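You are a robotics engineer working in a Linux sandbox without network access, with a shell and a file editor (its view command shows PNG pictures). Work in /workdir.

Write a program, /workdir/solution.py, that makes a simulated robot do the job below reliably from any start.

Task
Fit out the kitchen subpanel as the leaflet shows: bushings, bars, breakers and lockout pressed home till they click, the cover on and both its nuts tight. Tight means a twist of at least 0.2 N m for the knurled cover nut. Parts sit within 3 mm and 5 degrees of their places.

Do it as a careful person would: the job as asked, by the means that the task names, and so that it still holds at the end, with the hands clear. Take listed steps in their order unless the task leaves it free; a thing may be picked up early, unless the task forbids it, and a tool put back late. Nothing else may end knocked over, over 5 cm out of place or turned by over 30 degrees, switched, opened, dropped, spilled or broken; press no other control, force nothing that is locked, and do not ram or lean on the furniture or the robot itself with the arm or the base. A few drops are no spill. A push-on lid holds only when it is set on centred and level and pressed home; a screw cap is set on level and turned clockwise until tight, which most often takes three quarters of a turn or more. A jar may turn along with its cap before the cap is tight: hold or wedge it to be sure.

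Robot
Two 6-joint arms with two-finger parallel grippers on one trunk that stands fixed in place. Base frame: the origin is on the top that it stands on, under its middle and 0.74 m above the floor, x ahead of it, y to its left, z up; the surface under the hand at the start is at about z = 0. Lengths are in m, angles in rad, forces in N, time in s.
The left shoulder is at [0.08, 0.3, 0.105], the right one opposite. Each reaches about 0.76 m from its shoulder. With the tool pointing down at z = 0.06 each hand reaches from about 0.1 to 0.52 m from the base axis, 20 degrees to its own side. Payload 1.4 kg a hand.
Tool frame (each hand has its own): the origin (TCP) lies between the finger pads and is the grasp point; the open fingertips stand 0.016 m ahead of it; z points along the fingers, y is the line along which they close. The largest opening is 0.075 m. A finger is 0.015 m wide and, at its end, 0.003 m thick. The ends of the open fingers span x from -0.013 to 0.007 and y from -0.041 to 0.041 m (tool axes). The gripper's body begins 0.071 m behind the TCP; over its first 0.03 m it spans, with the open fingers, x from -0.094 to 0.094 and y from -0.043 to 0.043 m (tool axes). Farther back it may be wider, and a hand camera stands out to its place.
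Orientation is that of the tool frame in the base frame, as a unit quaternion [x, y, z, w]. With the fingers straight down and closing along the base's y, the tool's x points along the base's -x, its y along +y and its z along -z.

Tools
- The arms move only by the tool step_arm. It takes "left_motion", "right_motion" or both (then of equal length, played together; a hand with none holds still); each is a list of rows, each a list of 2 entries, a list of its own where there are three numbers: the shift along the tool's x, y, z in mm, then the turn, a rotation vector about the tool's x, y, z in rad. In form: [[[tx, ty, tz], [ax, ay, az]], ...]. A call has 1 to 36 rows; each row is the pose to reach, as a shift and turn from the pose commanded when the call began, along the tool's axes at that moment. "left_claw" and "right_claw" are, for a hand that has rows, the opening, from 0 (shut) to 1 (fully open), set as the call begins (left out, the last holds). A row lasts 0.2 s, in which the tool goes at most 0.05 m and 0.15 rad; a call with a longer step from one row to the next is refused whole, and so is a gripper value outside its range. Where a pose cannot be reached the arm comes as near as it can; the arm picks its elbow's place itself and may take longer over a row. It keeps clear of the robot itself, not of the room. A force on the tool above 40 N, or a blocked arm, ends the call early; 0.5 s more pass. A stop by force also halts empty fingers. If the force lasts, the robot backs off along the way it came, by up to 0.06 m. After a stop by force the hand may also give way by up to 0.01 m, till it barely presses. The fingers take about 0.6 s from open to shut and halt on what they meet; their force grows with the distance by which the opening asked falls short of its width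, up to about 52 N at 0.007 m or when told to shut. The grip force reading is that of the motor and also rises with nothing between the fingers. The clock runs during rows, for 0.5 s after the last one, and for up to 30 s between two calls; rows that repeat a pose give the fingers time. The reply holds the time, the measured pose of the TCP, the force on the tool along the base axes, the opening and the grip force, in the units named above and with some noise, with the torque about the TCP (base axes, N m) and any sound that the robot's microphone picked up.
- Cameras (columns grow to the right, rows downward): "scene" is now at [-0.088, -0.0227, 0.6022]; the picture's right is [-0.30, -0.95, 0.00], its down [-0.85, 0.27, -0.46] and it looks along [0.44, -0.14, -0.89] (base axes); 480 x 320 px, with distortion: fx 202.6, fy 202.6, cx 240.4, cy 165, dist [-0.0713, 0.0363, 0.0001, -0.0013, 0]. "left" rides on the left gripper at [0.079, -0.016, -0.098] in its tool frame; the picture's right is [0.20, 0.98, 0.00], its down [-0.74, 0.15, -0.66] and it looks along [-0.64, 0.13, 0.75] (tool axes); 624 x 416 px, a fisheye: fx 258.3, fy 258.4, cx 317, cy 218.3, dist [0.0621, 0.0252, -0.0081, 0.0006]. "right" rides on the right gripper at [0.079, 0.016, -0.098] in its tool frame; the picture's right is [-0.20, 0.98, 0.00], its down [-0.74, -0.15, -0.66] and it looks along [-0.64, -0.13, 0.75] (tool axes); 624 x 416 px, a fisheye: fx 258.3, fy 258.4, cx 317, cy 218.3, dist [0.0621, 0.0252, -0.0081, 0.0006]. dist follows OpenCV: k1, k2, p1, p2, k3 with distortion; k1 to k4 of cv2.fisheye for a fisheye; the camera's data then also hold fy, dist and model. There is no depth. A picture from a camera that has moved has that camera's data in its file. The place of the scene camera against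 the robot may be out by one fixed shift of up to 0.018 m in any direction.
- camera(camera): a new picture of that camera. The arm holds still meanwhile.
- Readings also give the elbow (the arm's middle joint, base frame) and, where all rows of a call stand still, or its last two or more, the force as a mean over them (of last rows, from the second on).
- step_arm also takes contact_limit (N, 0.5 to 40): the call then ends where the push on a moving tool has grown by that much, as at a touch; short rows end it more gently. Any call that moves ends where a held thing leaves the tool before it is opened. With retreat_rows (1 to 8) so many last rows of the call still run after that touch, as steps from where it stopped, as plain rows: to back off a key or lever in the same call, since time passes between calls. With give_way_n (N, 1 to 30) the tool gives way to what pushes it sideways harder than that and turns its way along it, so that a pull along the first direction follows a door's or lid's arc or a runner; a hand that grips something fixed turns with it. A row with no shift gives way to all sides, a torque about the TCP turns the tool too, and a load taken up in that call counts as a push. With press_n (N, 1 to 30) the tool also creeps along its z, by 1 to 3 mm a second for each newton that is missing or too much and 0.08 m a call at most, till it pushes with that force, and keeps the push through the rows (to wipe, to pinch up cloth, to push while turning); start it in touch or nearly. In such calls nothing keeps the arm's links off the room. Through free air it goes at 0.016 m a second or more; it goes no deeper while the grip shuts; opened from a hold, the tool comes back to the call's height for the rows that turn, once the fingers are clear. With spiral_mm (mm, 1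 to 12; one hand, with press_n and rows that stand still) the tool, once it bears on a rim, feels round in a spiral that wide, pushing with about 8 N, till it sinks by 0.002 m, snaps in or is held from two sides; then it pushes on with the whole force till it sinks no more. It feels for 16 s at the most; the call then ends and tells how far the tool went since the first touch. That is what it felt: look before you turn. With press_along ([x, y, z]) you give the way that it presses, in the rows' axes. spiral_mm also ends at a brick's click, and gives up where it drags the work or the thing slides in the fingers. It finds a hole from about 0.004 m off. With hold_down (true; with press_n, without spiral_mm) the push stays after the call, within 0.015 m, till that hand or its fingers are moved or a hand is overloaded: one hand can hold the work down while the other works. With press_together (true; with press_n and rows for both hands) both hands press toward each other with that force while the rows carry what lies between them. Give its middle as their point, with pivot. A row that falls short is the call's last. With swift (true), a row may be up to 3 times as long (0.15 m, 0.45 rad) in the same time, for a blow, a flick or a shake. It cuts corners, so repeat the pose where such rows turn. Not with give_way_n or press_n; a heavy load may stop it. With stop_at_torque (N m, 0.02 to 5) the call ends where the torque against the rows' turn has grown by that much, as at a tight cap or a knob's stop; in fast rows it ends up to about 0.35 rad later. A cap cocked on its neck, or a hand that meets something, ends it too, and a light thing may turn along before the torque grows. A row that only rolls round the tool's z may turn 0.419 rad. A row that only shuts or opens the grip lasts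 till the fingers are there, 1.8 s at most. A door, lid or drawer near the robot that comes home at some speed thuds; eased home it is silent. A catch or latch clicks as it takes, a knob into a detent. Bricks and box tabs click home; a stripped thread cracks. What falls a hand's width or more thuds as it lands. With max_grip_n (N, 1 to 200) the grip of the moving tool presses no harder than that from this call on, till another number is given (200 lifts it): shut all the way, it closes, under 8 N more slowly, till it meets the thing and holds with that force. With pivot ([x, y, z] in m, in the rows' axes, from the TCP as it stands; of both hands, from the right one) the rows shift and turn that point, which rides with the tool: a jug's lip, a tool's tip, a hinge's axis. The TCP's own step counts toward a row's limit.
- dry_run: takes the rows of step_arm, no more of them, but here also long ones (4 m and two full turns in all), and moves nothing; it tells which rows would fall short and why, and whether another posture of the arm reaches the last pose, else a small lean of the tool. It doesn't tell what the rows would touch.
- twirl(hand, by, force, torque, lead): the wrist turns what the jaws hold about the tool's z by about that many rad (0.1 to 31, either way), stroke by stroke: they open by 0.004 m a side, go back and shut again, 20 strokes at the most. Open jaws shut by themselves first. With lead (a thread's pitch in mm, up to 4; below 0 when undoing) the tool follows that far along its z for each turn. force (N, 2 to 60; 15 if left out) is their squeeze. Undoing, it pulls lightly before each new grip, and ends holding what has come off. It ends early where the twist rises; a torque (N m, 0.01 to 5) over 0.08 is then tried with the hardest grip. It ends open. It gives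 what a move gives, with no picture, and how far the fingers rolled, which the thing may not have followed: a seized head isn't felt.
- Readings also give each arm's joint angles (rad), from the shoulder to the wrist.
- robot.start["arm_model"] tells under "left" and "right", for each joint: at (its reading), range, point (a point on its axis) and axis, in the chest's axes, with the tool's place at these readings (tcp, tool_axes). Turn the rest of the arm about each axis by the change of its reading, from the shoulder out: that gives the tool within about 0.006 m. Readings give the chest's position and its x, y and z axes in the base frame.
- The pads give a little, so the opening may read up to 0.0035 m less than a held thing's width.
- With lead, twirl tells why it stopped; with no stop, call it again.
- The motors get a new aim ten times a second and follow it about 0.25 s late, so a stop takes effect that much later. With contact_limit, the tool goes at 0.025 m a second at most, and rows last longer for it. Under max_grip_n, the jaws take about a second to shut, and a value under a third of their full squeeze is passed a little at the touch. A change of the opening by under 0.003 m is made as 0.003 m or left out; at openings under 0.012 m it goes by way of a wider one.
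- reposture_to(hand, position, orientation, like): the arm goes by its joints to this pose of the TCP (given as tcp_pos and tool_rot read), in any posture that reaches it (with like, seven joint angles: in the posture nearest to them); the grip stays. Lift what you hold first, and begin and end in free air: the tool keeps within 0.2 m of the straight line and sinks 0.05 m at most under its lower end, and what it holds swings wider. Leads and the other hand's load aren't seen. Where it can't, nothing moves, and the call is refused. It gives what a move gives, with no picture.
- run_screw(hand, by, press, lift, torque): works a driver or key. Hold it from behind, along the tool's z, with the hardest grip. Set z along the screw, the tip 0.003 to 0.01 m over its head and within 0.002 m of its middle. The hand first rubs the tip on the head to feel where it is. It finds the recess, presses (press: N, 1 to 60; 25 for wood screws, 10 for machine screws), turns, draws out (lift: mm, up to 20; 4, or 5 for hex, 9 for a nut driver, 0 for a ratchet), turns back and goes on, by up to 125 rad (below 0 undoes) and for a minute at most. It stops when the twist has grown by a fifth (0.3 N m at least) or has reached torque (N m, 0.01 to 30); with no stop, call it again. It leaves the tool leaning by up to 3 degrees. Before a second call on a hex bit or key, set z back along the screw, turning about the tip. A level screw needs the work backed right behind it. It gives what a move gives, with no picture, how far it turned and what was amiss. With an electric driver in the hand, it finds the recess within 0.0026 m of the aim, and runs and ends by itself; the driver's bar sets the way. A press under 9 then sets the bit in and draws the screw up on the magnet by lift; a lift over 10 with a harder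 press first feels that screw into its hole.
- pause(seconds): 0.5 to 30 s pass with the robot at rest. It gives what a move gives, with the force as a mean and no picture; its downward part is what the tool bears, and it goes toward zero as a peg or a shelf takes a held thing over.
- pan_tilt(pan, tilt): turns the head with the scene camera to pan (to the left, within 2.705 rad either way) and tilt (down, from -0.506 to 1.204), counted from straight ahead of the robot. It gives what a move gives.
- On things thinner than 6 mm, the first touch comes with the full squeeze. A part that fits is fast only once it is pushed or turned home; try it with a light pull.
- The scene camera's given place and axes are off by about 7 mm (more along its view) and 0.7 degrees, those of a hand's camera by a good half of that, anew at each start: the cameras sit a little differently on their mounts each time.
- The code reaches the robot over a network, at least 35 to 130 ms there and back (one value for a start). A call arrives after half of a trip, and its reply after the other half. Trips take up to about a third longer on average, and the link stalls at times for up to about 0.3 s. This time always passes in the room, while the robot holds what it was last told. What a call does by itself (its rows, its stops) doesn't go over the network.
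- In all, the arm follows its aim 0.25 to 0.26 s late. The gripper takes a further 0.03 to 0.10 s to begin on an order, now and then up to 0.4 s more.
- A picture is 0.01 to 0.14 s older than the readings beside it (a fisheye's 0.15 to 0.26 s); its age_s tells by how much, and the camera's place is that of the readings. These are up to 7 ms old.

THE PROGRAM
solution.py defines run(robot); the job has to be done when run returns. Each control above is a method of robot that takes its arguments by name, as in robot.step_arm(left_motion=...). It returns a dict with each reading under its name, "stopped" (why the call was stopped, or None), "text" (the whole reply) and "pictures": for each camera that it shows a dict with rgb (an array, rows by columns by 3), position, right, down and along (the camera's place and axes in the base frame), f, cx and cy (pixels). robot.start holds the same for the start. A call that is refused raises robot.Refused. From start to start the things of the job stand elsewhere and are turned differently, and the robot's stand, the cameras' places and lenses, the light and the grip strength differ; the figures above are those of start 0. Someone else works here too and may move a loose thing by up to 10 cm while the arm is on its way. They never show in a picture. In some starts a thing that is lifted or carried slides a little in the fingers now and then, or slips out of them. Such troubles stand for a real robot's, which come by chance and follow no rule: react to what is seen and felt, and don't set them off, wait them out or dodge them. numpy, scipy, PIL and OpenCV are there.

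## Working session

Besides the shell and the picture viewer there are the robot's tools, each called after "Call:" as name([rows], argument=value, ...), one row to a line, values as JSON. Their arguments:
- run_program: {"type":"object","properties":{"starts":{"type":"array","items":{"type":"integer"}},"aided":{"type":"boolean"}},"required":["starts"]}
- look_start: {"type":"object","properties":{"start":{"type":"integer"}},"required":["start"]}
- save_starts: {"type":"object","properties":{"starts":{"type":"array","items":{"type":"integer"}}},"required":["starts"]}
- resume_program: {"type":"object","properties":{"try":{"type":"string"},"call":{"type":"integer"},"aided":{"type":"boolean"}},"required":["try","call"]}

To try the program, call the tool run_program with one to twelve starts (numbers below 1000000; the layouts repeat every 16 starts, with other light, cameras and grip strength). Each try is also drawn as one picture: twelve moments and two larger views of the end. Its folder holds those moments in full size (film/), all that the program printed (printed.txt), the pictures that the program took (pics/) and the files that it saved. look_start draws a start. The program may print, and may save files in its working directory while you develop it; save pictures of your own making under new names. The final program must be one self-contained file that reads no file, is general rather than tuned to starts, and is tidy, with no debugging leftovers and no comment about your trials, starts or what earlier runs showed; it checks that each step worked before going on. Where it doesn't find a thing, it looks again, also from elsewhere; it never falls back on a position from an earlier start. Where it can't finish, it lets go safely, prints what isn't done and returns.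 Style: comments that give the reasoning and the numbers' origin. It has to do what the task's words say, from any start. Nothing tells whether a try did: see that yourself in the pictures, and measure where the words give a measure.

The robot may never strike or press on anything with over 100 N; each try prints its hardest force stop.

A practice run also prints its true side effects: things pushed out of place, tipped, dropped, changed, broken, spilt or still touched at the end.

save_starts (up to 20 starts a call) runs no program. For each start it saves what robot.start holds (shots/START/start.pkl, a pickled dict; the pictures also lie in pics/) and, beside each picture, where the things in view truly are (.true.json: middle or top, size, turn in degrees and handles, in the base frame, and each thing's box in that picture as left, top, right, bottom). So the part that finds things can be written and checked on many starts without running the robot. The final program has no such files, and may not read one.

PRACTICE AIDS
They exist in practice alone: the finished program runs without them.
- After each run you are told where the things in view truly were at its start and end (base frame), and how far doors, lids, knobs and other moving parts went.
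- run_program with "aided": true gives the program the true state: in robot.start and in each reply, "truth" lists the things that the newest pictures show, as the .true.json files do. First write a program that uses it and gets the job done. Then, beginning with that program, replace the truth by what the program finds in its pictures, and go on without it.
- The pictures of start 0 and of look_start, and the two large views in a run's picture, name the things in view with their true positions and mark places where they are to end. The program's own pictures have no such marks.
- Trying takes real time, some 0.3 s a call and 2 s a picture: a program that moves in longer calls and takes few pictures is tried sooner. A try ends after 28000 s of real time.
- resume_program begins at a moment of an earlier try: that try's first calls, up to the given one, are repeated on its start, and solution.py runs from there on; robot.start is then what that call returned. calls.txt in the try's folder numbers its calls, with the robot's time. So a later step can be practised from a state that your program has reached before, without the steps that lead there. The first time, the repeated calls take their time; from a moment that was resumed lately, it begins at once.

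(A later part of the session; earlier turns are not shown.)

```bash
cd /workdir && grep -n -E "nut|TROUBLE|Trouble|trouble|rake" runs/055_start304/dev.txt | cut -c1-190 | head -50; cat dev/e6.py
```

```text
12:[45s p9 m11] survey left [-0.96  1.43 -1.33 -0.13 -0.01  0.05] missing ['yellow', 'blue', 'bushing', 'lockout', 'ground', 'white', 'main', 'neutral', 'nut']
15:[50s p10 m12]     new nut [ 0.647  0.069 -0.003] 0 up [-0. -0.  1.] -3.3
16:[50s p10 m12]     new nut [ 0.578  0.049 -0.005] 0 up [-0. -0.  1.] -4.9
375:[883s p100 m409] ===== 14 nut cpu 96
377:[897s p101 m411]   pick left nut 90 [-1.5  3.1  0.8  0.   0.   0. ] z -3.3 cost 1.65 lean 0.78 0.0 play 8.0 0
378:[899s p102 m412]   pick left nut 24 [ 0.4 -0.4  0.6  0.   0.   0. ] z -2.7 cost 1.65 lean 0.78 0.0 play 8.0 0
388:[957s p106 m438]   pick right nut 88 [-3.2  1.5  3.5  0.   0.   0. ] z 1.5 cost 0.26 lean 0.0 0.0 play 8.0 0
389:[959s p107 m439]   pick right nut 24 [-0.   0.7 -0.8  0.   0.   0. ] z 0.8 cost 0.26 lean 0.0 0.0 play 8.0 0
397:[980s p109 m452]   align nut 16 [-0.3 -1.3 -2.9  0.1 -0.4  0.4]
417:[1152s p110 m521]   DONE nut in place 1
418:[1152s p110 m521] ===== 15 nut cpu 105
420:[1164s p111 m523]   pick left nut 86 [-4.9 -5.8 -3.8  0.   0.   0. ] z -3.3 cost 1.66 lean 0.78 0.0 play 8.0 0
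421:[1167s p112 m524]   pick left nut 24 [0.  0.6 1.  0.  0.  0. ] z -2.3 cost 1.66 lean 0.78 0.0 play 8.0 0
431:[1218s p116 m546]   pick right nut 87 [-1.8  3.3  2.4  0.   0.   0. ] z 1.4 cost 0.27 lean 0.0 0.0 play 8.0 0
432:[1220s p117 m547]   pick right nut 24 [ 0.   0.3 -0.4  0.   0.   0. ] z 1.0 cost 0.27 lean 0.0 0.0 play 8.0 0
440:[1246s p119 m562]   align nut 16 [-1.4 -0.1  0.5  0.1 -0.1 -0.2]
460:[1405s p120 m618]   DONE nut in place 1
import traceback
RESUME=None
def run(robot):
    if RESUME: job=dev_restore(robot,*RESUME)
    else: job=Job(Counting(robot)); _JOB[0]=job; job.dev_things=lambda: job.world.things()
    stp=None
    try:
        try:
            if not RESUME: job.get_ready()
            for k,stp in enumerate(STEPS):
                if any(stp is d for d in job.world.fitted): continue
                dev_print('=====',k,stp.kind,'cpu',round(_time.process_time())); dev_checkpoint()
                job.do(stp)
            stp=None
        except MISHAPS as t: dev_print('GAVE UP',t if isinstance(t,Trouble) else traceback.format_exc())
        if job.out: job.finish(stp)
        dev_print('FINISHED',len(job.world.fitted))
    except Exception: dev_print(traceback.format_exc())
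    finally: dev_save(job.robot.start)
```

```bash
cd /workdir && cat src/e_arm.py src/f_route.py
```

```text
# ----------------------------------------------------------------------------
# Moving an arm.  All poses here are true poses; the calibration turns them into readings.
# ----------------------------------------------------------------------------

class Trouble(Exception):
    """A step didn't go as planned.  The job looks again and retries."""


def ramp(rows):
    """Fractions of a way that would take `rows` rows at full speed, begun and ended gently."""
    for n in itertools.count(1):
        steps = np.minimum(np.minimum(np.arange(n), np.arange(n)[::-1]) + 0.7, 2.5) / 2.5
        if steps.sum() >= rows:
            return np.cumsum(steps) / steps.sum()


class Arm:
    ROW_SHIFT, ROW_TURN = 0.04, 0.13  # a little under what one row may do
    STIFFNESS = 3500.0                # N/m, as measured by pressing on the bench

    def __init__(self, robot, side):
        self.robot, self.side, start = robot, side, robot.start
        self.chain = Chain(start["arm_model"][side], np.array(start["chest position"]))
        self.snapped = False  # whether the part at work was last heard to snap home, not to pop out
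        self.take(start)
        self.aim = self.reading  # the pose last commanded, from which rows are counted
        self.calibration = Calibration(self.chain, inv(self.reading) @ camera_place(start["pictures"][side]))
        self.bias = np.zeros(6)  # added to the joints' aims against their friction
        self.held = self.grasp = None  # the thing in the fingers, in tool axes, and how it was taken
        self.as_gripped = None         # its pose and its edges at the moment of the grip
        self.aim_guessed = False

    def take(self, reply):
        turn = Rotation.from_quat(reply[self.side + "_tool_rot"]).as_matrix()
        self.reading = pose(reply[self.side + "_tcp_pos"], turn)
        self.q = self.chain.solve(self.reading)
        self.opening, self.force = reply[self.side + "_width"], np.array(reply[self.side + "_force"])
        self.reply = reply
        self.listen(reply)

    def listen(self, reply):
        for sound in re.findall("snap|click|pop", " ".join(re.findall("^heard.*", reply.get("text", ""), re.M))):
            self.snapped = sound != "pop"

    @property
    def T(self):
        return self.calibration.tool(self.q)

    def solve(self, T):
        return self.calibration.solve(T)

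    def slack(self, T):
        return self.chain.slack(self.solve(T))

    def own_room(self, q, opening):
        """The hand's room by its own arm: as the controller reckons it from the readings, and as it truly is."""
        read = self.chain.own_room(q, opening)
        return read if read > 0.03 else min(read, self.chain.own_room(self.chain.solve(self.calibration.tool(q)), opening))

    def look(self):
        reply = self.robot.camera(camera=self.side)
        self.listen(reply)
        if "heard" in reply["text"]: dev_print("  note camera", reply["text"])  #DEV
        pic = reply["pictures"][self.side]
        view = self.view_of(pic)
        dev_picture(self, pic, view)  #DEV
        return view

    def view_of(self, pic, q=None):
        """The picture as taken from here, or as it would be with the joints at q and the fingers open."""
        T, opening = (self.T, self.opening) if q is None else (self.calibration.tool(q), FULL_OPENING)
        view = View(pic, T @ self.calibration.camera())
        for points in finger_points(opening, SEEN_SKIN) + [np.vstack([SLIDE + (0.01, 0, 0.018), SLIDE - (0, 0, 0.04)])]:
            view.hide(apply(T, points))
        return view

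    def find_fingers(self, view):
        """Measures how the camera sits by the dark outline of the empty fingers."""
        P, D = finger_outline(self.opening)
        view = copy.copy(view)
        view.place = self.calibration.given_camera

        def outline(T):
            normals = view.normals(apply(T, P), D @ T[:3, :3].T)[1]
            return P, normals, np.tile((0.7, 0.0, 0.0), (len(P), 1)), np.ones(len(P))

        fits = [view.adjust(pose(np.array(shift) * MM), spread_of(6, 6, 0.4, 0.4), outline, (16, 10, 6, 4, 2, 2))
                for shift in ((0, 0, 0), (5, 0, 0), (-5, 0, 0), (0, 5, 0), (0, -5, 0))]
        return view, max(fits, key=lambda fit: fit.share)

    def play(self, joints, opening=None, **options):
        """Runs through rows of joint angles.  Returns why it was stopped, or None."""
        if min(map(self.chain.slack, joints)) < min(-0.1, self.chain.slack(self.chain.solve(self.aim)) - 0.05):
            raise Trouble("the way is out of reach")
        poses, most = [self.aim], np.array([0.048, 0.145]) * (3 if options.get("swift") else 1)
        for T in map(self.chain.tool, joints):  # a step that is too long for one row is cut up
            last = poses[-1]
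            n = math.ceil(max(1, *np.linalg.norm(twist_to(last, T).reshape(2, 3), axis=1) / most))
            poses += [blend(last, T, (k + 1) / n) for k in range(n)]
        for first in range(1, len(poses), 36):
            twists = [twist_to(self.aim, T) for T in poses[first:first + 36]]
            arguments = {self.side + "_motion": [[list(t[:3] / MM), list(t[3:])] for t in twists], **options}
            if opening is not None:
                arguments[self.side + "_claw"] = float(np.clip(opening / FULL_OPENING, 0, 1))
            try:
                self.take(self.robot.step_arm(**arguments))
            except self.robot.Refused as why:
                raise Trouble(f"a move was refused: {why}")
            self.aim = poses[first + len(twists) - 1]
            dev_move(self, arguments)  #DEV
            if self.reply["stopped"] or "out of reach" in self.reply["text"]:
                self.aim, self.bias, self.aim_guessed = self.reading, np.zeros(6), False
                return self.reply["stopped"] or "out of reach"
        return None

    def rows_through(self, waypoints, pace=1.0):
        """Rows from the present aim through joint angles, slowing at each."""
        rows, a = [], self.chain.solve(self.aim)
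        for b in waypoints:
            poses = [self.chain.tool(q) for q in np.linspace(a, b, 7)]
            steps = np.array([twist_to(A, B) for A, B in zip(poses, poses[1:])]) * 6
            shift, turn = np.linalg.norm(steps[:, :3], axis=1).max(), np.linalg.norm(steps[:, 3:], axis=1).max()
            rows += [a + f * (b - a) for f in ramp(max(shift / self.ROW_SHIFT / pace, turn / self.ROW_TURN))]
            a = b
        return rows

    def rows_to(self, T, pace=0.4):
        """Rows along the straight line to a pose."""
        start = self.calibration.tool(self.chain.solve(self.aim) - self.bias)
        way = twist_to(start, T)
        rows = max(norm(way[:3]) / self.ROW_SHIFT / pace, norm(way[3:]) / self.ROW_TURN)
        return [self.solve(blend(start, T, f)) + self.bias for f in ramp(rows)]

    def free_move(self, rows, opening=None, rest=1):
        """A move that should touch nothing.  If it is stopped, the arm goes back the way it came.
        Close to its own body the controller may leave it a few mm short, which does no harm."""
        way = np.array([self.q] + rows)
        stopped = self.play(rows + rows[-1:] * rest, opening)
        if stopped and "left the tool" in stopped:  # it may lie on the way back
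            raise Trouble(f"the {self.held.kind} has slipped out")
        if stopped and (stopped != "out of reach" or norm(twist_to(self.chain.tool(rows[-1]), self.reading)[:3]) > 10 * MM):
            self.play(list(way[np.abs(way - self.q).max(1).argmin()::-1]))
            raise Trouble(f"the {self.side} arm was stopped: {stopped}")
        # The commanded turn is known, and with it the wrist's lag.  The other joints lag by under 9 mm in free air.
        q = self.chain.solve(pose(self.reading[:3, 3], self.aim[:3, :3]))
        aim = pose(self.chain.tool(np.r_[self.q[:3], q[1:4].sum() - self.q[1:3].sum(), q[4:]])[:3, 3], self.aim[:3, :3])
        if self.aim_guessed or norm(twist_to(self.aim, aim)[:3]) > 9 * MM and norm(self.force) < 15:
            self.aim, self.aim_guessed = aim, False

    def follow(self, waypoints, opening=None, pace=1.0):
        self.bias = np.zeros(6)
        self.free_move(self.rows_through(waypoints, pace), opening)

    def line(self, T, opening=None, pace=0.4, rest=1):
        self.free_move(self.rows_to(T, pace), opening, rest)

    def settle(self, T, point=(0, 0, 0), within=0.7 * MM):
        """Friction leaves the joints a few mrad short, so their aims are nudged until the given
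        point of the tool stands where it should.  Height matters less than place.  A nudge ends
        anywhere within a mm or two, so the fewer are left, the less is asked."""
        for k in range(6):
            off = (apply(T, point) - apply(self.T, point)) * (1, 1, 0.6)
            if norm(off) < within + k * 0.15 * MM and norm(twist_to(self.T, T)[3:]) < (0.7 + k * 0.15) * DEG:
                break
            self.bias = np.clip(self.bias + 0.8 * (self.solve(T) - self.q), -0.02, 0.02)
            self.line(T, rest=0)

    def still(self, seconds):
        return [self.chain.solve(self.aim)] * round(seconds / 0.2)

    def grip(self, opening, seconds=1.0, **options):
        """Opens or shuts the fingers where the hand stands."""
        return self.play(self.still(seconds), opening, **options)

    def press(self, force, rows, down=-UP, **options):
        """Plays the rows while the tool creeps along `down` till it pushes with that force."""
        along = self.chain.tool(rows[0])[:3, :3].T @ down
        if not self.play(rows, press_n=force, press_along=list(along), **options):
            # The creep stays in the commanded pose, by an amount that isn't told.
            sunk = (self.reading[:3, 3] - self.aim[:3, 3]) @ down + max(0, -self.force @ down) / self.STIFFNESS
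            self.aim, self.aim_guessed = shifted(self.aim, down * sunk), True

    def nudge(self, shift, **options):
        """Moves the aim, and with it the push if the tool is against something."""
        return self.play([self.chain.solve(shifted(self.aim, shift * f)) for f in (0.4, 0.8, 1, 1)], **options)

    def touch(self, force, most=0.0, down=-UP):
        """Lets the tool creep till it bears on something with that force, or has gone `most` and more.
        In free air it goes at least 1.5 mm a second for each newton."""
        first, seconds = self.reading[:3, 3] @ down, np.clip(most / MM / 3 / force + 0.6, 1.2, 3.0)
        while True:
            before = self.reading[:3, 3] @ down
            self.press(force, self.still(seconds), down)
            now = self.reading[:3, 3] @ down
            if now - before < 0.7 * MM * force * seconds or now - first > most:
                break
            seconds = 1.0
        # A stop at a touch makes the measured pose the commanded one.  That takes all strain off the
        # hand, so that it doesn't spring aside when it lets go.
        self.nudge(3 * MM * down, contact_limit=1)

    def spheres(self, q, hand):
        """The whole arm at the joint angles q, given the hand's spheres in tool axes."""
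        return np.vstack([placed(self.calibration.tool(q), hand), self.chain.spheres(q)])

    def hand(self, opening=None, held=None):
        """The hand's spheres, with those of a thing in it."""
        hand = hand_spheres(self.opening if opening is None else opening, self.calibration.camera())
        if held is None:
            return hand
        points = apply(held.T, held.shape.points[::2])
        return np.vstack([hand, np.c_[points, np.zeros(len(points))]])


# ----------------------------------------------------------------------------
# Ways through the air.
# ----------------------------------------------------------------------------

SLACK = 0.06         # planned postures keep this far from the joints' limits, for calibration to use up
CRUISE = 90 * MM     # above the studs and every loose part, wherever someone may have put it
MARGIN = 10 * MM     # kept from everything on the way
WIDE = 45 * MM       # an opening that lets the camera see between the fingers
TIPS = UP * TIP      # between the fingertips, in tool axes


def lowest(spheres):
    return (spheres[:, 2] - spheres[:, 3]).min()


def lifted(arm, q, hand, height):
    """Joint angles with all of the hand above `height`: straight up while the wrist allows it,
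    then by the shoulder, which lets the tool lean outward."""
    for _ in range(80):
        missing = height - lowest(placed(arm.calibration.tool(q), hand))
        if missing < 0.5 * MM:
            break
        up = arm.solve(raised(arm.calibration.tool(q), min(missing, 0.01)))
        q = up if arm.chain.slack(up) > min(2 * SLACK, arm.chain.slack(q)) else q + (0, 0.02, 0, 0, 0, 0)
    return q


def tucked(arm, q):
    """The hand drawn in toward the arm's base, with the same swing and roll."""
    out = np.array([math.cos(q[0]), math.sin(q[0])])
    inward = arm.chain.solve(pose(np.r_[arm.chain.base[:2] + 0.2 * out, 0.16], hand_down(q[0])))
    return np.r_[q[0], inward[1:5], q[5]]


def room(arm, q, hand, things, enough=0.03):
    """How far the arm stays from the things, the bench and itself."""
    spheres = arm.spheres(q, hand)
    return min(clearance(spheres, things, enough), lowest(spheres), arm.own_room(q, WIDE) + MARGIN / 2)


def route(arm, goal, things, hand=None):
    """Waypoints to the joint angles `goal`, as low and direct as is clear, or None."""
    hand, start = arm.hand(held=arm.held) if hand is None else hand, arm.q
    ends = [(arm.calibration.tool(q)[:3, 3], room(arm, q, hand, things) - 1.5 * MM) for q in (start, goal)]

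    def clear(a, b, margin):
        travel = np.abs(b - a) @ (0.5, 0.5, 0.4, 0.25, 0.2, 0.13)  # each joint's longest lever
        for q in np.linspace(a, b, 2 + int(travel / 0.015)):
            here = arm.calibration.tool(q)[:3, 3]  # near an end that is itself tight, less room will do
            needed = min([margin] + [least + 0.1 * norm(here - end) for end, least in ends])
            if arm.chain.slack(q) < min(0.01, arm.chain.slack(start)) or room(arm, q, hand, things, needed + MM) < needed:
                return False
        return True

    def ways(a, b):
        if norm((ends[0][0] - ends[1][0])[:2]) < 0.03:
            yield [start, start, goal]
        for height in CRUISE + np.array([0, 0.025, 0.06, 0.11]):
            up, down = lifted(arm, a, hand, height), lifted(arm, b, hand, height)
            rise, sink = [start] + [a] * (a is not start) + [up], [down, b, goal]
            middle = (up + down) / 2
            sags = lowest(placed(arm.calibration.tool(middle), hand)) < height - 0.008
            yield rise + [lifted(arm, middle, hand, height)] * int(sags) + sink
            inward = [lifted(arm, tucked(arm, q), hand, height) for q in (up, down)]
            for via in (inward[:1], inward[1:], inward):
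                yield rise + via + sink

    def sidesteps(q):
        return (arm.solve(shifted(arm.calibration.tool(q), rot(UP * turn * DEG) @ (0.04, 0, 0.01))) for turn in range(0, 360, 45))

    # In a tight spot the first leg goes unchecked, as straight up is the way that the hand came down.
    # Under something that juts out, a step aside comes first or last.
    tries = [(MARGIN, 0, start, goal), (0.4 * MARGIN, 0, start, goal), (0.4 * MARGIN, 1, start, goal)]
    for margin, first, *pair in itertools.chain(tries, ((0.4 * MARGIN, 0, q, goal) for q in sidesteps(start)),
                                                ((0.4 * MARGIN, 0, start, q) for q in sidesteps(goal))):
        for way in ways(*pair):
            if all(clear(a, b, margin) for a, b in zip(way[first:], way[first + 1:])):
                return [b for a, b in zip(way, way[1:]) if np.abs(b - a).max() > 1e-4] or [goal]
    return None


def outward(arm, point):
    """The level direction from the arm's base to a point."""
    return unit((point - arm.chain.base)[:2])


def vantage(arm, point, yaw, distance, things, lean=0.0, side=0.0):
    """Joint angles from which the hand's camera, facing `yaw`, has the point in the free part
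    of its picture, just before the fingertips; None if there are none."""
    camera, out, hand = arm.calibration.camera()[:3, 3], outward(arm, point), arm.hand(held=arm.held)
    for more, farther in itertools.product(np.arange(lean, 1.2, 0.1), (0, 0.025, 0.05)):
        sight = camera + (distance + farther) * unit(np.array([0.03, 0, 0]) - camera)
        R = hand_down(yaw, more * out + side * out[::-1] * (-1, 1))
        q = arm.solve(pose(point - R @ sight, R))
        if arm.chain.slack(q) > SLACK and lowest(arm.spheres(q, hand)) > CRUISE - 0.008 \
                and room(arm, q, hand, things) > 0.025:
            return q
    return None


def above(arm, T, height, pivot=TIPS):
    """Joint angles with the tool that much above T.  The wrist can't hold it upright high up or far out, so it is
    leaned outward about `pivot` (tool axes) as far as need be.  By the arm's own shoulder the way bends outward."""
    swing = arm.solve(T)[0]
    out = np.array([math.cos(swing), math.sin(swing), 0])
    for aside in np.arange(0, 1.5 * height + 0.1 * MM, 3 * MM):
        point = apply(T, pivot) + UP * height + out * aside
        turns = (rot(lean * np.cross(out, UP)) @ T[:3, :3] for lean in np.arange(0, 1, 0.015))
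        q = next((q for R in turns if arm.chain.slack(q := arm.solve(pose(point - R @ pivot, R))) > SLACK / 2), None)
        if q is None or arm.own_room(q, max(arm.opening, WIDE)) > min(0.3 * height, 18 * MM):
            break
    return q


def climb(arm, T, start, end, pivot=TIPS, pace=0.5):
    """Rows that take the pivot straight up or down, from one height above T to another."""
    ends = [above(arm, T, height, pivot) for height in (start, end)]
    if ends[0] is None or ends[1] is None:
        raise Trouble("the way up or down is out of reach")
    rows = max(abs(end - start) / arm.ROW_SHIFT / pace, 2 * abs((ends[1] - ends[0])[1:4].sum()) / arm.ROW_TURN)
    return [above(arm, T, start + f * (end - start), pivot) + arm.bias for f in ramp(rows)]
```

```bash
cd /workdir && cat dev/build.sh; ls dev | tr '\n' ' '; sed -n 1,200p dev/devlib.py 2>/dev/null | head -120
```

```text
#!/bin/bash
# build.sh [extra files...] : development build
cd /workdir; cat src/*.py dev/devlog.py "$@" > solution.py; python -m py_compile solution.py
ba.py ba2.py base0.py base1.py build.sh cam.py devlog.py e1.py e10.py e11.py e12.py e13.py e14.py e15.py e16.py e17.py e2.py e3.py e4.py e5.py e6.py e7.py e8.py e9.py ed.py exp.sh final.sh fitfinger.py fitgeo.py fitgeo2.py geo.py header.txt kin.py lib.py low.py mk3.py mkbars.py mkck.py mklay.py mkset.py mkset2.py mont.py mv.py res.sh sfm.py shapes_dev.py show.py sum.py sum.sh t1.py t10.py t100.py t101.py t102.py t103.py t104.py t105.py t106.py t107.py t108.py t109.py t11.py t110.py t111.py t12.py t120.py t121.py t122.py t123.py t13.py t130.py t131.py t132.py t133.py t14.py t15.py t16.py t17.py t18.py t19.py t2.py t20.py t21.py t22.py t23.py t24.py t25.py t26.py t3.py t30.py t31.py t32.py t33.py t34.py t35.py t36.py t37.py t38.py t39.py t4.py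 t40.py t41.py t42.py t43.py t44.py t45.py t46.py t47.py t5.py t50.py t51.py t52.py t53.py t54.py t55.py t56.py t57.py t58.py t59.py t6.py t60.py t61.py t62.py t63.py t64.py t65.py t66.py t67.py t68.py t69.py t7.py t70.py t71.py t72.py t73.py t74.py t75.py t76.py t77.py t78.py t79.py t8.py t80.py t81.py t82.py t83.py t84.py t85.py t86.py t87.py t88.py t89.py t9.py t90.py t90s.py t91.py t92.py t93.py t94.py t95.py t96.py t97.py t98.py t99.py tile.py 
```

```bash
cd /workdir && cat src/b_shapes.py; sed -n 1,60p src/c_vision2.py
```

```text
# ----------------------------------------------------------------------------
# The things as blocks and upright discs.  Sizes are in mm, measured from many
# hand-camera pictures of the parts.  Each thing's origin is the middle of its
# foot, and its axes are those of the box once it is fitted: x to the back,
# y to the left.
# ----------------------------------------------------------------------------

# How the hand cameras show an upward face of each material (sRGB).
COLOURS = dict(wood=(135, 115, 88), grey=(70, 68, 63), rim=(116, 111, 101), lid=(135, 132, 124), black=(44, 41, 38),
               white=(163, 154, 140), steel=(115, 110, 100), mirror=(115, 110, 100), hole=(23, 19, 13), copper=(103, 56, 32),
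               green=(44, 96, 50), yellow=(170, 132, 27), blue=(49, 74, 128), orange=(170, 82, 37),
               bore=(53, 23, 10), red=(161, 51, 43), brass=(126, 87, 30), paper=(191, 181, 164),
               card=(107, 100, 87), label=(205, 173, 40))
# The light comes from above: upright faces are this much darker, in logs, but for those that the bench lights up.
SHADE, LIT_SIDES = 0.4, dict(white=0.12, green=0.12, rim=0.0)


def tint(rgb):
    """Log brightness and two log colour ratios; a shadow changes only the first.  With the toe of the
    camera's tone curve allowed for by the 12, a colour cast shifts dark and pale things alike."""
    r, g, b = np.moveaxis(np.log(np.asarray(rgb, np.float32) + 12), -1, 0)
    return np.stack([(r + g + b) / 3, 1.5 * (r - g), 1.2 * ((r + g) / 2 - b)], -1)


Solid = namedtuple("Solid", "round colour lo hi sharp")  # sharp: its edges show well enough to fit


def block(colour, x, y, z, sharp=True):
    """x, y and z are ranges; one number h stands for -h to h."""
    lo, hi = np.array([sorted(r) if np.ndim(r) else (-r, r) for r in (x, y, z)], float).T * MM
    return Solid(False, colour, lo, hi, sharp)


def disc(colour, x, y, r, z, sharp=True):
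    return block(colour, (x - r, x + r), (y - r, y + r), z, sharp)._replace(round=True)


def frame(colour, x, y, wall, z, sharp=True):
    """Four walls inside the ranges x and y."""
    return [block(colour, (x[0], x[0] + wall), y, z, sharp), block(colour, (x[1] - wall, x[1]), y, z, sharp),
            block(colour, x, (y[0], y[0] + wall), z, sharp), block(colour, x, (y[1] - wall, y[1]), z, sharp)]


class Shape:
    """Solids, with points along their edges to look for in a picture.
    With `slant`, the whole leans back by that much x for each z."""

    def __init__(self, solids, spacing=2.5 * MM, slant=0.0):
        self.solids = solids
        self.lean, self.unlean = (np.eye(3) + np.outer(UP, (s, 0, 0)) for s in (slant, -slant))
        self.round, self.shiny = np.array([s.round for s in solids]), np.array([s.colour == "mirror" for s in solids])
        self.lo, self.hi = np.array([s.lo for s in solids]), np.array([s.hi for s in solids])
        self.tint = tint([COLOURS[s.colour] for s in solids])
        self.shade = np.outer([LIT_SIDES.get(s.colour, SHADE) for s in solids], (1, 0, 0))
        lo, hi = (self.lo @ self.lean).min(0), (self.hi @ self.lean).max(0)
        self.middle, self.half, self.radius = (lo + hi) / 2, (hi - lo) / 2, norm(hi - lo) / 2
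        # Points along one straight edge err alike, so each of a long edge's counts less.
        rows = [(P, D, np.full(len(P), k), np.full(len(P), 0.6 if s.round else min(1, 2 / len(P) ** 0.5)), faces)
                for k, s in enumerate(solids) for P, D, faces in self._edges_of(s, spacing)]
        P, D, K, weight, faces = (np.concatenate(column) for column in zip(*rows))
        sharp = np.array([s.sharp for s in solids])[K]
        self.points = P @ self.lean
        self.fixed_edges = (self.points[sharp], unit(D @ self.lean)[sharp], K[sharp], weight[sharp])
        self.faces = faces[sharp] @ self.unlean.T

    @staticmethod
    def _edges_of(s, spacing):
        """Each edge's points, directions, and the normals of the two faces that meet in it."""
        size, middle = s.hi - s.lo, (s.lo + s.hi) / 2
        printed = size[2] < 0.5 * MM
        if s.round:
            a = np.linspace(0, 2 * np.pi, max(16, int(4 * size[0] / spacing)), endpoint=False)
            out, along = np.c_[np.cos(a), np.sin(a), 0 * a], np.c_[-np.sin(a), np.cos(a), 0 * a]
            for end in (1,) if printed else (-1, 1):
                yield middle + (out + end * UP) * size / 2, along, np.stack([out, 0 * out + end * UP], 1)
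            return
        for axis in range(3):
            length, along = size[axis] - 2 * MM, np.eye(3)[axis]  # corners are blurred: keep 1 mm from them
            n = int(length / spacing * (1.7 if length < 13 * MM else 1))
            for signs in itertools.product((-1, 1), (1,) if printed else (-1, 1)) if n > 0 else ():
                corner, steps = np.insert(signs, axis, 0), ((np.arange(n) + 0.5) / n - 0.5) * length
                yield (middle + corner * size / 2 + np.outer(steps, along), np.tile(along, (n, 1)),
                       np.tile(np.delete(np.diag(corner), axis, 0), (n, 1, 1)))

    def edges(self, eye):
        """Points, their directions, solids and weights on the edges that face the eye, the discs' outlines included."""
        front = np.einsum("nfk,nk->nf", self.faces, eye - self.fixed_edges[0]).max(1) > 0
        parts = [[column[front] for column in self.fixed_edges]]
        for k, s in enumerate(self.solids):
            if s.round and s.sharp and s.hi[2] - s.lo[2] > 4 * MM:
                middle, r = (s.lo + s.hi)[:2] / 2, (s.hi[0] - s.lo[0]) / 2
                v = eye[:2] - middle
                z = s.lo[2] + (s.hi[2] - s.lo[2]) * np.array([0.2, 0.4, 0.6, 0.8])
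                for a in np.arctan2(v[1], v[0]) + np.array([-1, 1]) * np.arccos(r / max(r, norm(v))):
                    xy = middle + r * np.array([np.cos(a), np.sin(a)])
                    parts.append((np.c_[np.tile(xy, (4, 1)), z], np.tile(UP, (4, 1)), np.full(4, k), np.ones(4)))
        return [np.concatenate(column) for column in zip(*parts)]

    def cast(self, eye, rays):
        """Where rays first hit: the distance, the solid and the axis of the face."""
        eye, rays = eye @ self.unlean, rays @ self.unlean + 1e-12
        best, solid, face = np.full(len(rays), np.inf), np.zeros(len(rays), int), np.zeros(len(rays), int)
        per = np.ascontiguousarray(1 / rays.T)
        level = (rays[:, :2] ** 2).sum(1)
        for k, s in enumerate(self.solids):
            a, b = (s.lo - eye)[:, None] * per, (s.hi - eye)[:, None] * per
            near, far = np.minimum(a, b), np.maximum(a, b)
            if s.round:
                c, r = ((s.lo + s.hi) / 2 - eye)[:2], (s.hi[0] - s.lo[0]) / 2
                ahead = rays[:, :2] @ c
                square = ahead ** 2 - level * (c @ c - r * r)
                root = np.sqrt(np.maximum(square, 0))
                near[:2], far[:2] = np.where(square > 0, (ahead - root) / level, np.inf), (ahead + root) / level
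            t = near.max(0)
            hit = (t < far.min(0)) & (t > 0) & (t < best)
            best[hit], solid[hit], face[hit] = t[hit], k, near[:, hit].argmax(0)
        return best, solid, face

    def distance(self, points):
        """From each point to the nearest solid; below zero inside one."""
        out = np.abs((points @ self.unlean)[:, None] - (self.lo + self.hi) / 2)
        over = out - (self.hi - self.lo) / 2
        if self.round.any():
            rim = np.hypot(out[:, self.round, 0], out[:, self.round, 1]) - (self.hi - self.lo)[self.round, 0] / 2
            over[:, self.round, 0], over[:, self.round, 1] = rim, -1.0
        over[..., 0] /= norm(self.lean[2])
        return (np.linalg.norm(np.maximum(over, 0), axis=2) + np.minimum(over.max(2), 0)).min(1)


FLOOR, RIM, STUD_TOP = 16.0, 62.0, 76.0
HOLES = [(-68.0, y) for y in (90.0, 30.0, -30.0, -90.0)]
HOLDERS = dict(neutral=(-30.0, 52.0), ground=(-30.0, -52.0))
STUDS = [(-30.0, 119.0), (-30.0, -119.0)]
RAIL_X, RAIL_FLOOR, PITCH = 45.0, 19.5, 28.0


def box_solids():
    solids = [block("grey", 98, 133, (14, FLOOR), sharp=False)] + frame("rim", (-100, 100), (-135, 135), 3, (13, RIM))
    solids += frame("grey", (-97, 97), (-132, 132), 0.05, (FLOOR, RIM - 0.05), sharp=False)  # the walls are dark inside
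    solids += [block("wood", x, 159, (0, 12), sharp=False) for x in ((-46, -17), (57, 86))]
    solids += [disc("hole", x, y, 11.1, (FLOOR, FLOOR + 0.05)) for x, y in HOLES]
    for colour, (x, y) in zip(("white", "green"), HOLDERS.values()):
        solids += frame(colour, (x - 11.2, x + 11.2), (y - 44.2, y + 44.2), 4, (FLOOR, 25))
        solids += [block(colour, (x - 10, x + 10), (y - 43, y + 43), (FLOOR, 17), sharp=False)]
    for x, y in STUDS:
        solids += [disc("grey", x, y, 6.6, (FLOOR, RIM)), disc("white", x, y, 3, (RIM, STUD_TOP))]
    solids += [block("black", (2, 88), 112, (FLOOR, RAIL_FLOOR), sharp=False),
               block("black", (2, 6), 116.5, (FLOOR, 31)), block("black", (84, 88), 116.5, (FLOOR, 31), sharp=False),
               block("copper", (47, 69.4), 106.4, (RAIL_FLOOR, RAIL_FLOOR + 0.3))]
    solids += [block("black", (3, 87), (k * PITCH - 1, k * PITCH + 1), (FLOOR, 27)) for k in (-4, -3, -2, -1, 0, 1, 2, 4)]
    return solids


def breaker_solids(body, top, half, handle, screws):
    return [block(body, 37.8, half, (0, 40)), block(top, 23, half, (40, 56)),
            block("black", (-14.1, -5.8), handle, (56, 67))] + [disc("steel", -30.5, y, 4.3, (40, 40.4)) for y in screws]


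def bar_solids(colour):
    return [block(colour, 7, 40, (0, 12.3)), block("mirror", 5.2, 37.8, (12.3, 21.6))]


SHAPES = {kind: Shape(solids) for kind, solids in dict(
    bushing=[disc("orange", 0, 0, 9.7, (0, 10.5)), disc("orange", 0, 0, 15, (10.5, 21.3)),
             disc("bore", 0, 0, 7.7, (21.3, 21.35), sharp=False), disc("bore", 0, 0, 7.7, (-0.05, 0), sharp=False)],
    neutral=bar_solids("white"), ground=bar_solids("green"),
    main=breaker_solids("black", "black", 26.3, 19.5, (-14, 14)),
    yellow=breaker_solids("black", "yellow", 12.4, 5.7, (0,)),
    blue=breaker_solids("black", "blue", 12.4, 5.7, (0,)),
    white=breaker_solids("white", "white", 12.4, 5.7, (0,)),
    cover=[block("lid", (-105, 20), 140, (0, 3)), block("lid", (69.4, 105), 140, (0, 3)),
           block("lid", (20, 69.4), (112.4, 140), (0, 3)), block("lid", (20, 69.4), (-140, -112.4), (0, 3)),
           block("black", (-19.7, -6.5), 34.3, (3, 30)), block("label", (-81.7, -53.9), 40, (3, 3.1)),
           block("white", (73.7, 83.2), 110, (3, 3.1))] + [disc("hole", x, y, 3.8, (3, 3.05)) for x, y in STUDS],
    nut=[disc("brass", 0, 0, 12.5, (0, 13.7)), disc("bore", 0, 0, 3.3, (13.7, 13.75))],
    lockout=[block("red", 8, 23.4, (0, 20))]).items()}
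SHAPES["box"] = Shape(box_solids(), 4 * MM)
# The leaflet stands on a plate, its origin in the middle of its lower edge, with a prop behind it.
SHAPES["leaflet"] = Shape([block("paper", (0, 3), 210, (0, 259)), block("card", (3, 190), 210, (0, 2)),
                           block("card", (3, 90), 160, (2, 130), sharp=False)], 8 * MM, slant=0.52)
# The robot's own feet: the head's mast, and each arm's plate and pedestal.
SHAPES["mast"] = Shape([disc("grey", -30, 0, 55, (0, 600), sharp=False)])
SHAPES["pedestal"] = Shape([block("black", 34, 102, (0, 5), sharp=False), disc("black", 0, 0, 38, (0, 150), sharp=False)])
# The room that a parked arm takes, from its shoulder along its swing.
SHAPES["parked arm"] = Shape([block("black", (-60, 300), 65, (120, 480), sharp=False), disc("black", 20, 0, 45, (60, 120), sharp=False)])

# The ways in which a part can lie: the direction of its own that then points up, and how many times it has
# to be turned over from there.  A bushing on its side may also rest on its spigot, tilted by 27 degrees.
RESTS = dict(bushing=[((1, 0, 0), 1), ((0.89, 0, 0.45), 1), ((0, 0, -1), 2)], nut=[((1, 0, 0), 1)], cover=[],
             lockout=[((1, 0, 0), 1), ((0, 1, 0), 1), ((0, 0, -1), 2)],
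             **dict.fromkeys(("neutral", "ground"), [((1, 0, 0), 1), ((0, 0, -1), 2)]),
             **dict.fromkeys(("main", "yellow", "blue", "white"), [(up, 1) for up in ((0, 1, 0), (0, -1, 0), (1, 0, 0), (-1, 0, 0))]))
RESTS = {kind: [((0, 0, 1), 0)] + rests for kind, rests in RESTS.items()}


def laid(kind, R):
    """The pose of a part that is turned like that and touches the bench, with its middle over the origin."""
    return pose(-(R @ SHAPES[kind].middle) * (1, 1, 0) - UP * (SHAPES[kind].points @ R[2]).min(), R)


# ----------------------------------------------------------------------------
# Finding: patches of a thing's colour give places to try; there its whole
# colouring is matched for a rough pose, which the edge fit then has to confirm.
# ----------------------------------------------------------------------------

BENCH = np.array([(0.0, -0.8), (0.75, 0.48)])  # the bench top ahead of the robot: least and greatest x, y

# For each kind: the colour that gives it away, that patch's middle and width (mm), the angle after
# which it looks the same (degrees), and how far its middle may be from where the patch seems to be.
Mark = namedtuple("Mark", "colour middle width period span")
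MARKS = dict(box=Mark("green", (-30, -52, 22), 30, 360, 30), cover=Mark("label", (-68, 0, 3), 30, 360, 24),
             bushing=Mark("orange", (0, 0, 16), 26, 0, 9), nut=Mark("brass", (0, 0, 9), 22, 0, 9),
             neutral=Mark("white", (0, 0, 10), 14, 180, 33), ground=Mark("green", (0, 0, 8), 14, 180, 33),
             lockout=Mark("red", (0, 0, 14), 20, 180, 21), main=Mark("black", (0, 0, 40), 50, 360, 30),
             yellow=Mark("yellow", (0, 0, 51), 24, 360, 21), blue=Mark("blue", (0, 0, 51), 24, 360, 21),
             white=Mark("white", (0, 0, 40), 28, 360, 30))
BREAKERS, BARS = ("main", "yellow", "blue", "white"), ("neutral", "ground")
# How a fallen part may lean on something: by these angles (rad) toward its own x, and toward its own y.
LEANING = dict(bushing=((0.45, 2.5), ()), nut=((0.45, 0.9), ()), cover=((0.22, -0.22), (0.2, -0.2)), lockout=((0.7,), (0.4, 0.9)),
               **dict.fromkeys(BARS, ((0.7, 2.3), (0.25, 0.55))),
               **dict.fromkeys(BREAKERS, ((0.35, 0.8, -0.35, -0.8), (0.5, 0.8, 1.1, -0.5, -0.8, -1.1))))
FEW = 28  # fewer edge points than this can't tell whether a thing is there


def grid(xs, ys):
    return np.stack(np.meshgrid(xs, ys, indexing="ij"), -1).reshape(-1, 2)


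def on_bench(xy):
    return ((xy >= BENCH[0]) & (xy <= BENCH[1])).all(-1)


def overlap(thing, others):
    """Whether the thing's core, or the foot under it, lies where another thing already is."""
    core = apply(thing.T, thing.shape.middle + np.outer((-0.6, -0.3, 0, 0.3, 0.6), thing.shape.half * (1, 1, 0))) + UP * 4 * MM
    foot = core[:0] if thing.kind == "cover" else core * (1, 1, 0)  # the cover is wide enough to lean over other things
    return any(other.distance(np.vstack([core, foot + UP * max(other.foot + MM, thing.foot + 4 * MM * (thing.foot > 9 * MM))])).min()
               < (15 if other.kind == "leaflet" else 2) * MM for other in others)


def touches(thing, others, within):
    return any(a.distance(apply(b.T, b.shape.points)).min() < within for other in others for a, b in ((other, thing), (thing, other))
               if norm(other.middle - thing.middle) < other.shape.radius + thing.shape.radius)


def same_places(kind, T):
    """The poses that a part may have at the place T."""
    period = MARKS[kind].period or 15
    return [T @ flat(0, 0, yaw * DEG) for yaw in range(0, 360, period)]


def nearest_rest(kind, T):
    """The pose T in the axes that suit its nearest way to lie, and that way's entry in RESTS."""
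    places = same_places(kind, T) if MARKS[kind].period else [T @ flat(0, 0, math.atan2(T[2, 1], T[2, 0]) * (abs(T[2, 2]) < 0.99))]
    return max(((S, *rest) for S in places for rest in RESTS[kind]), key=lambda option: round(option[0][2, :3] @ option[1], 6))


def settled(kind, T):
```

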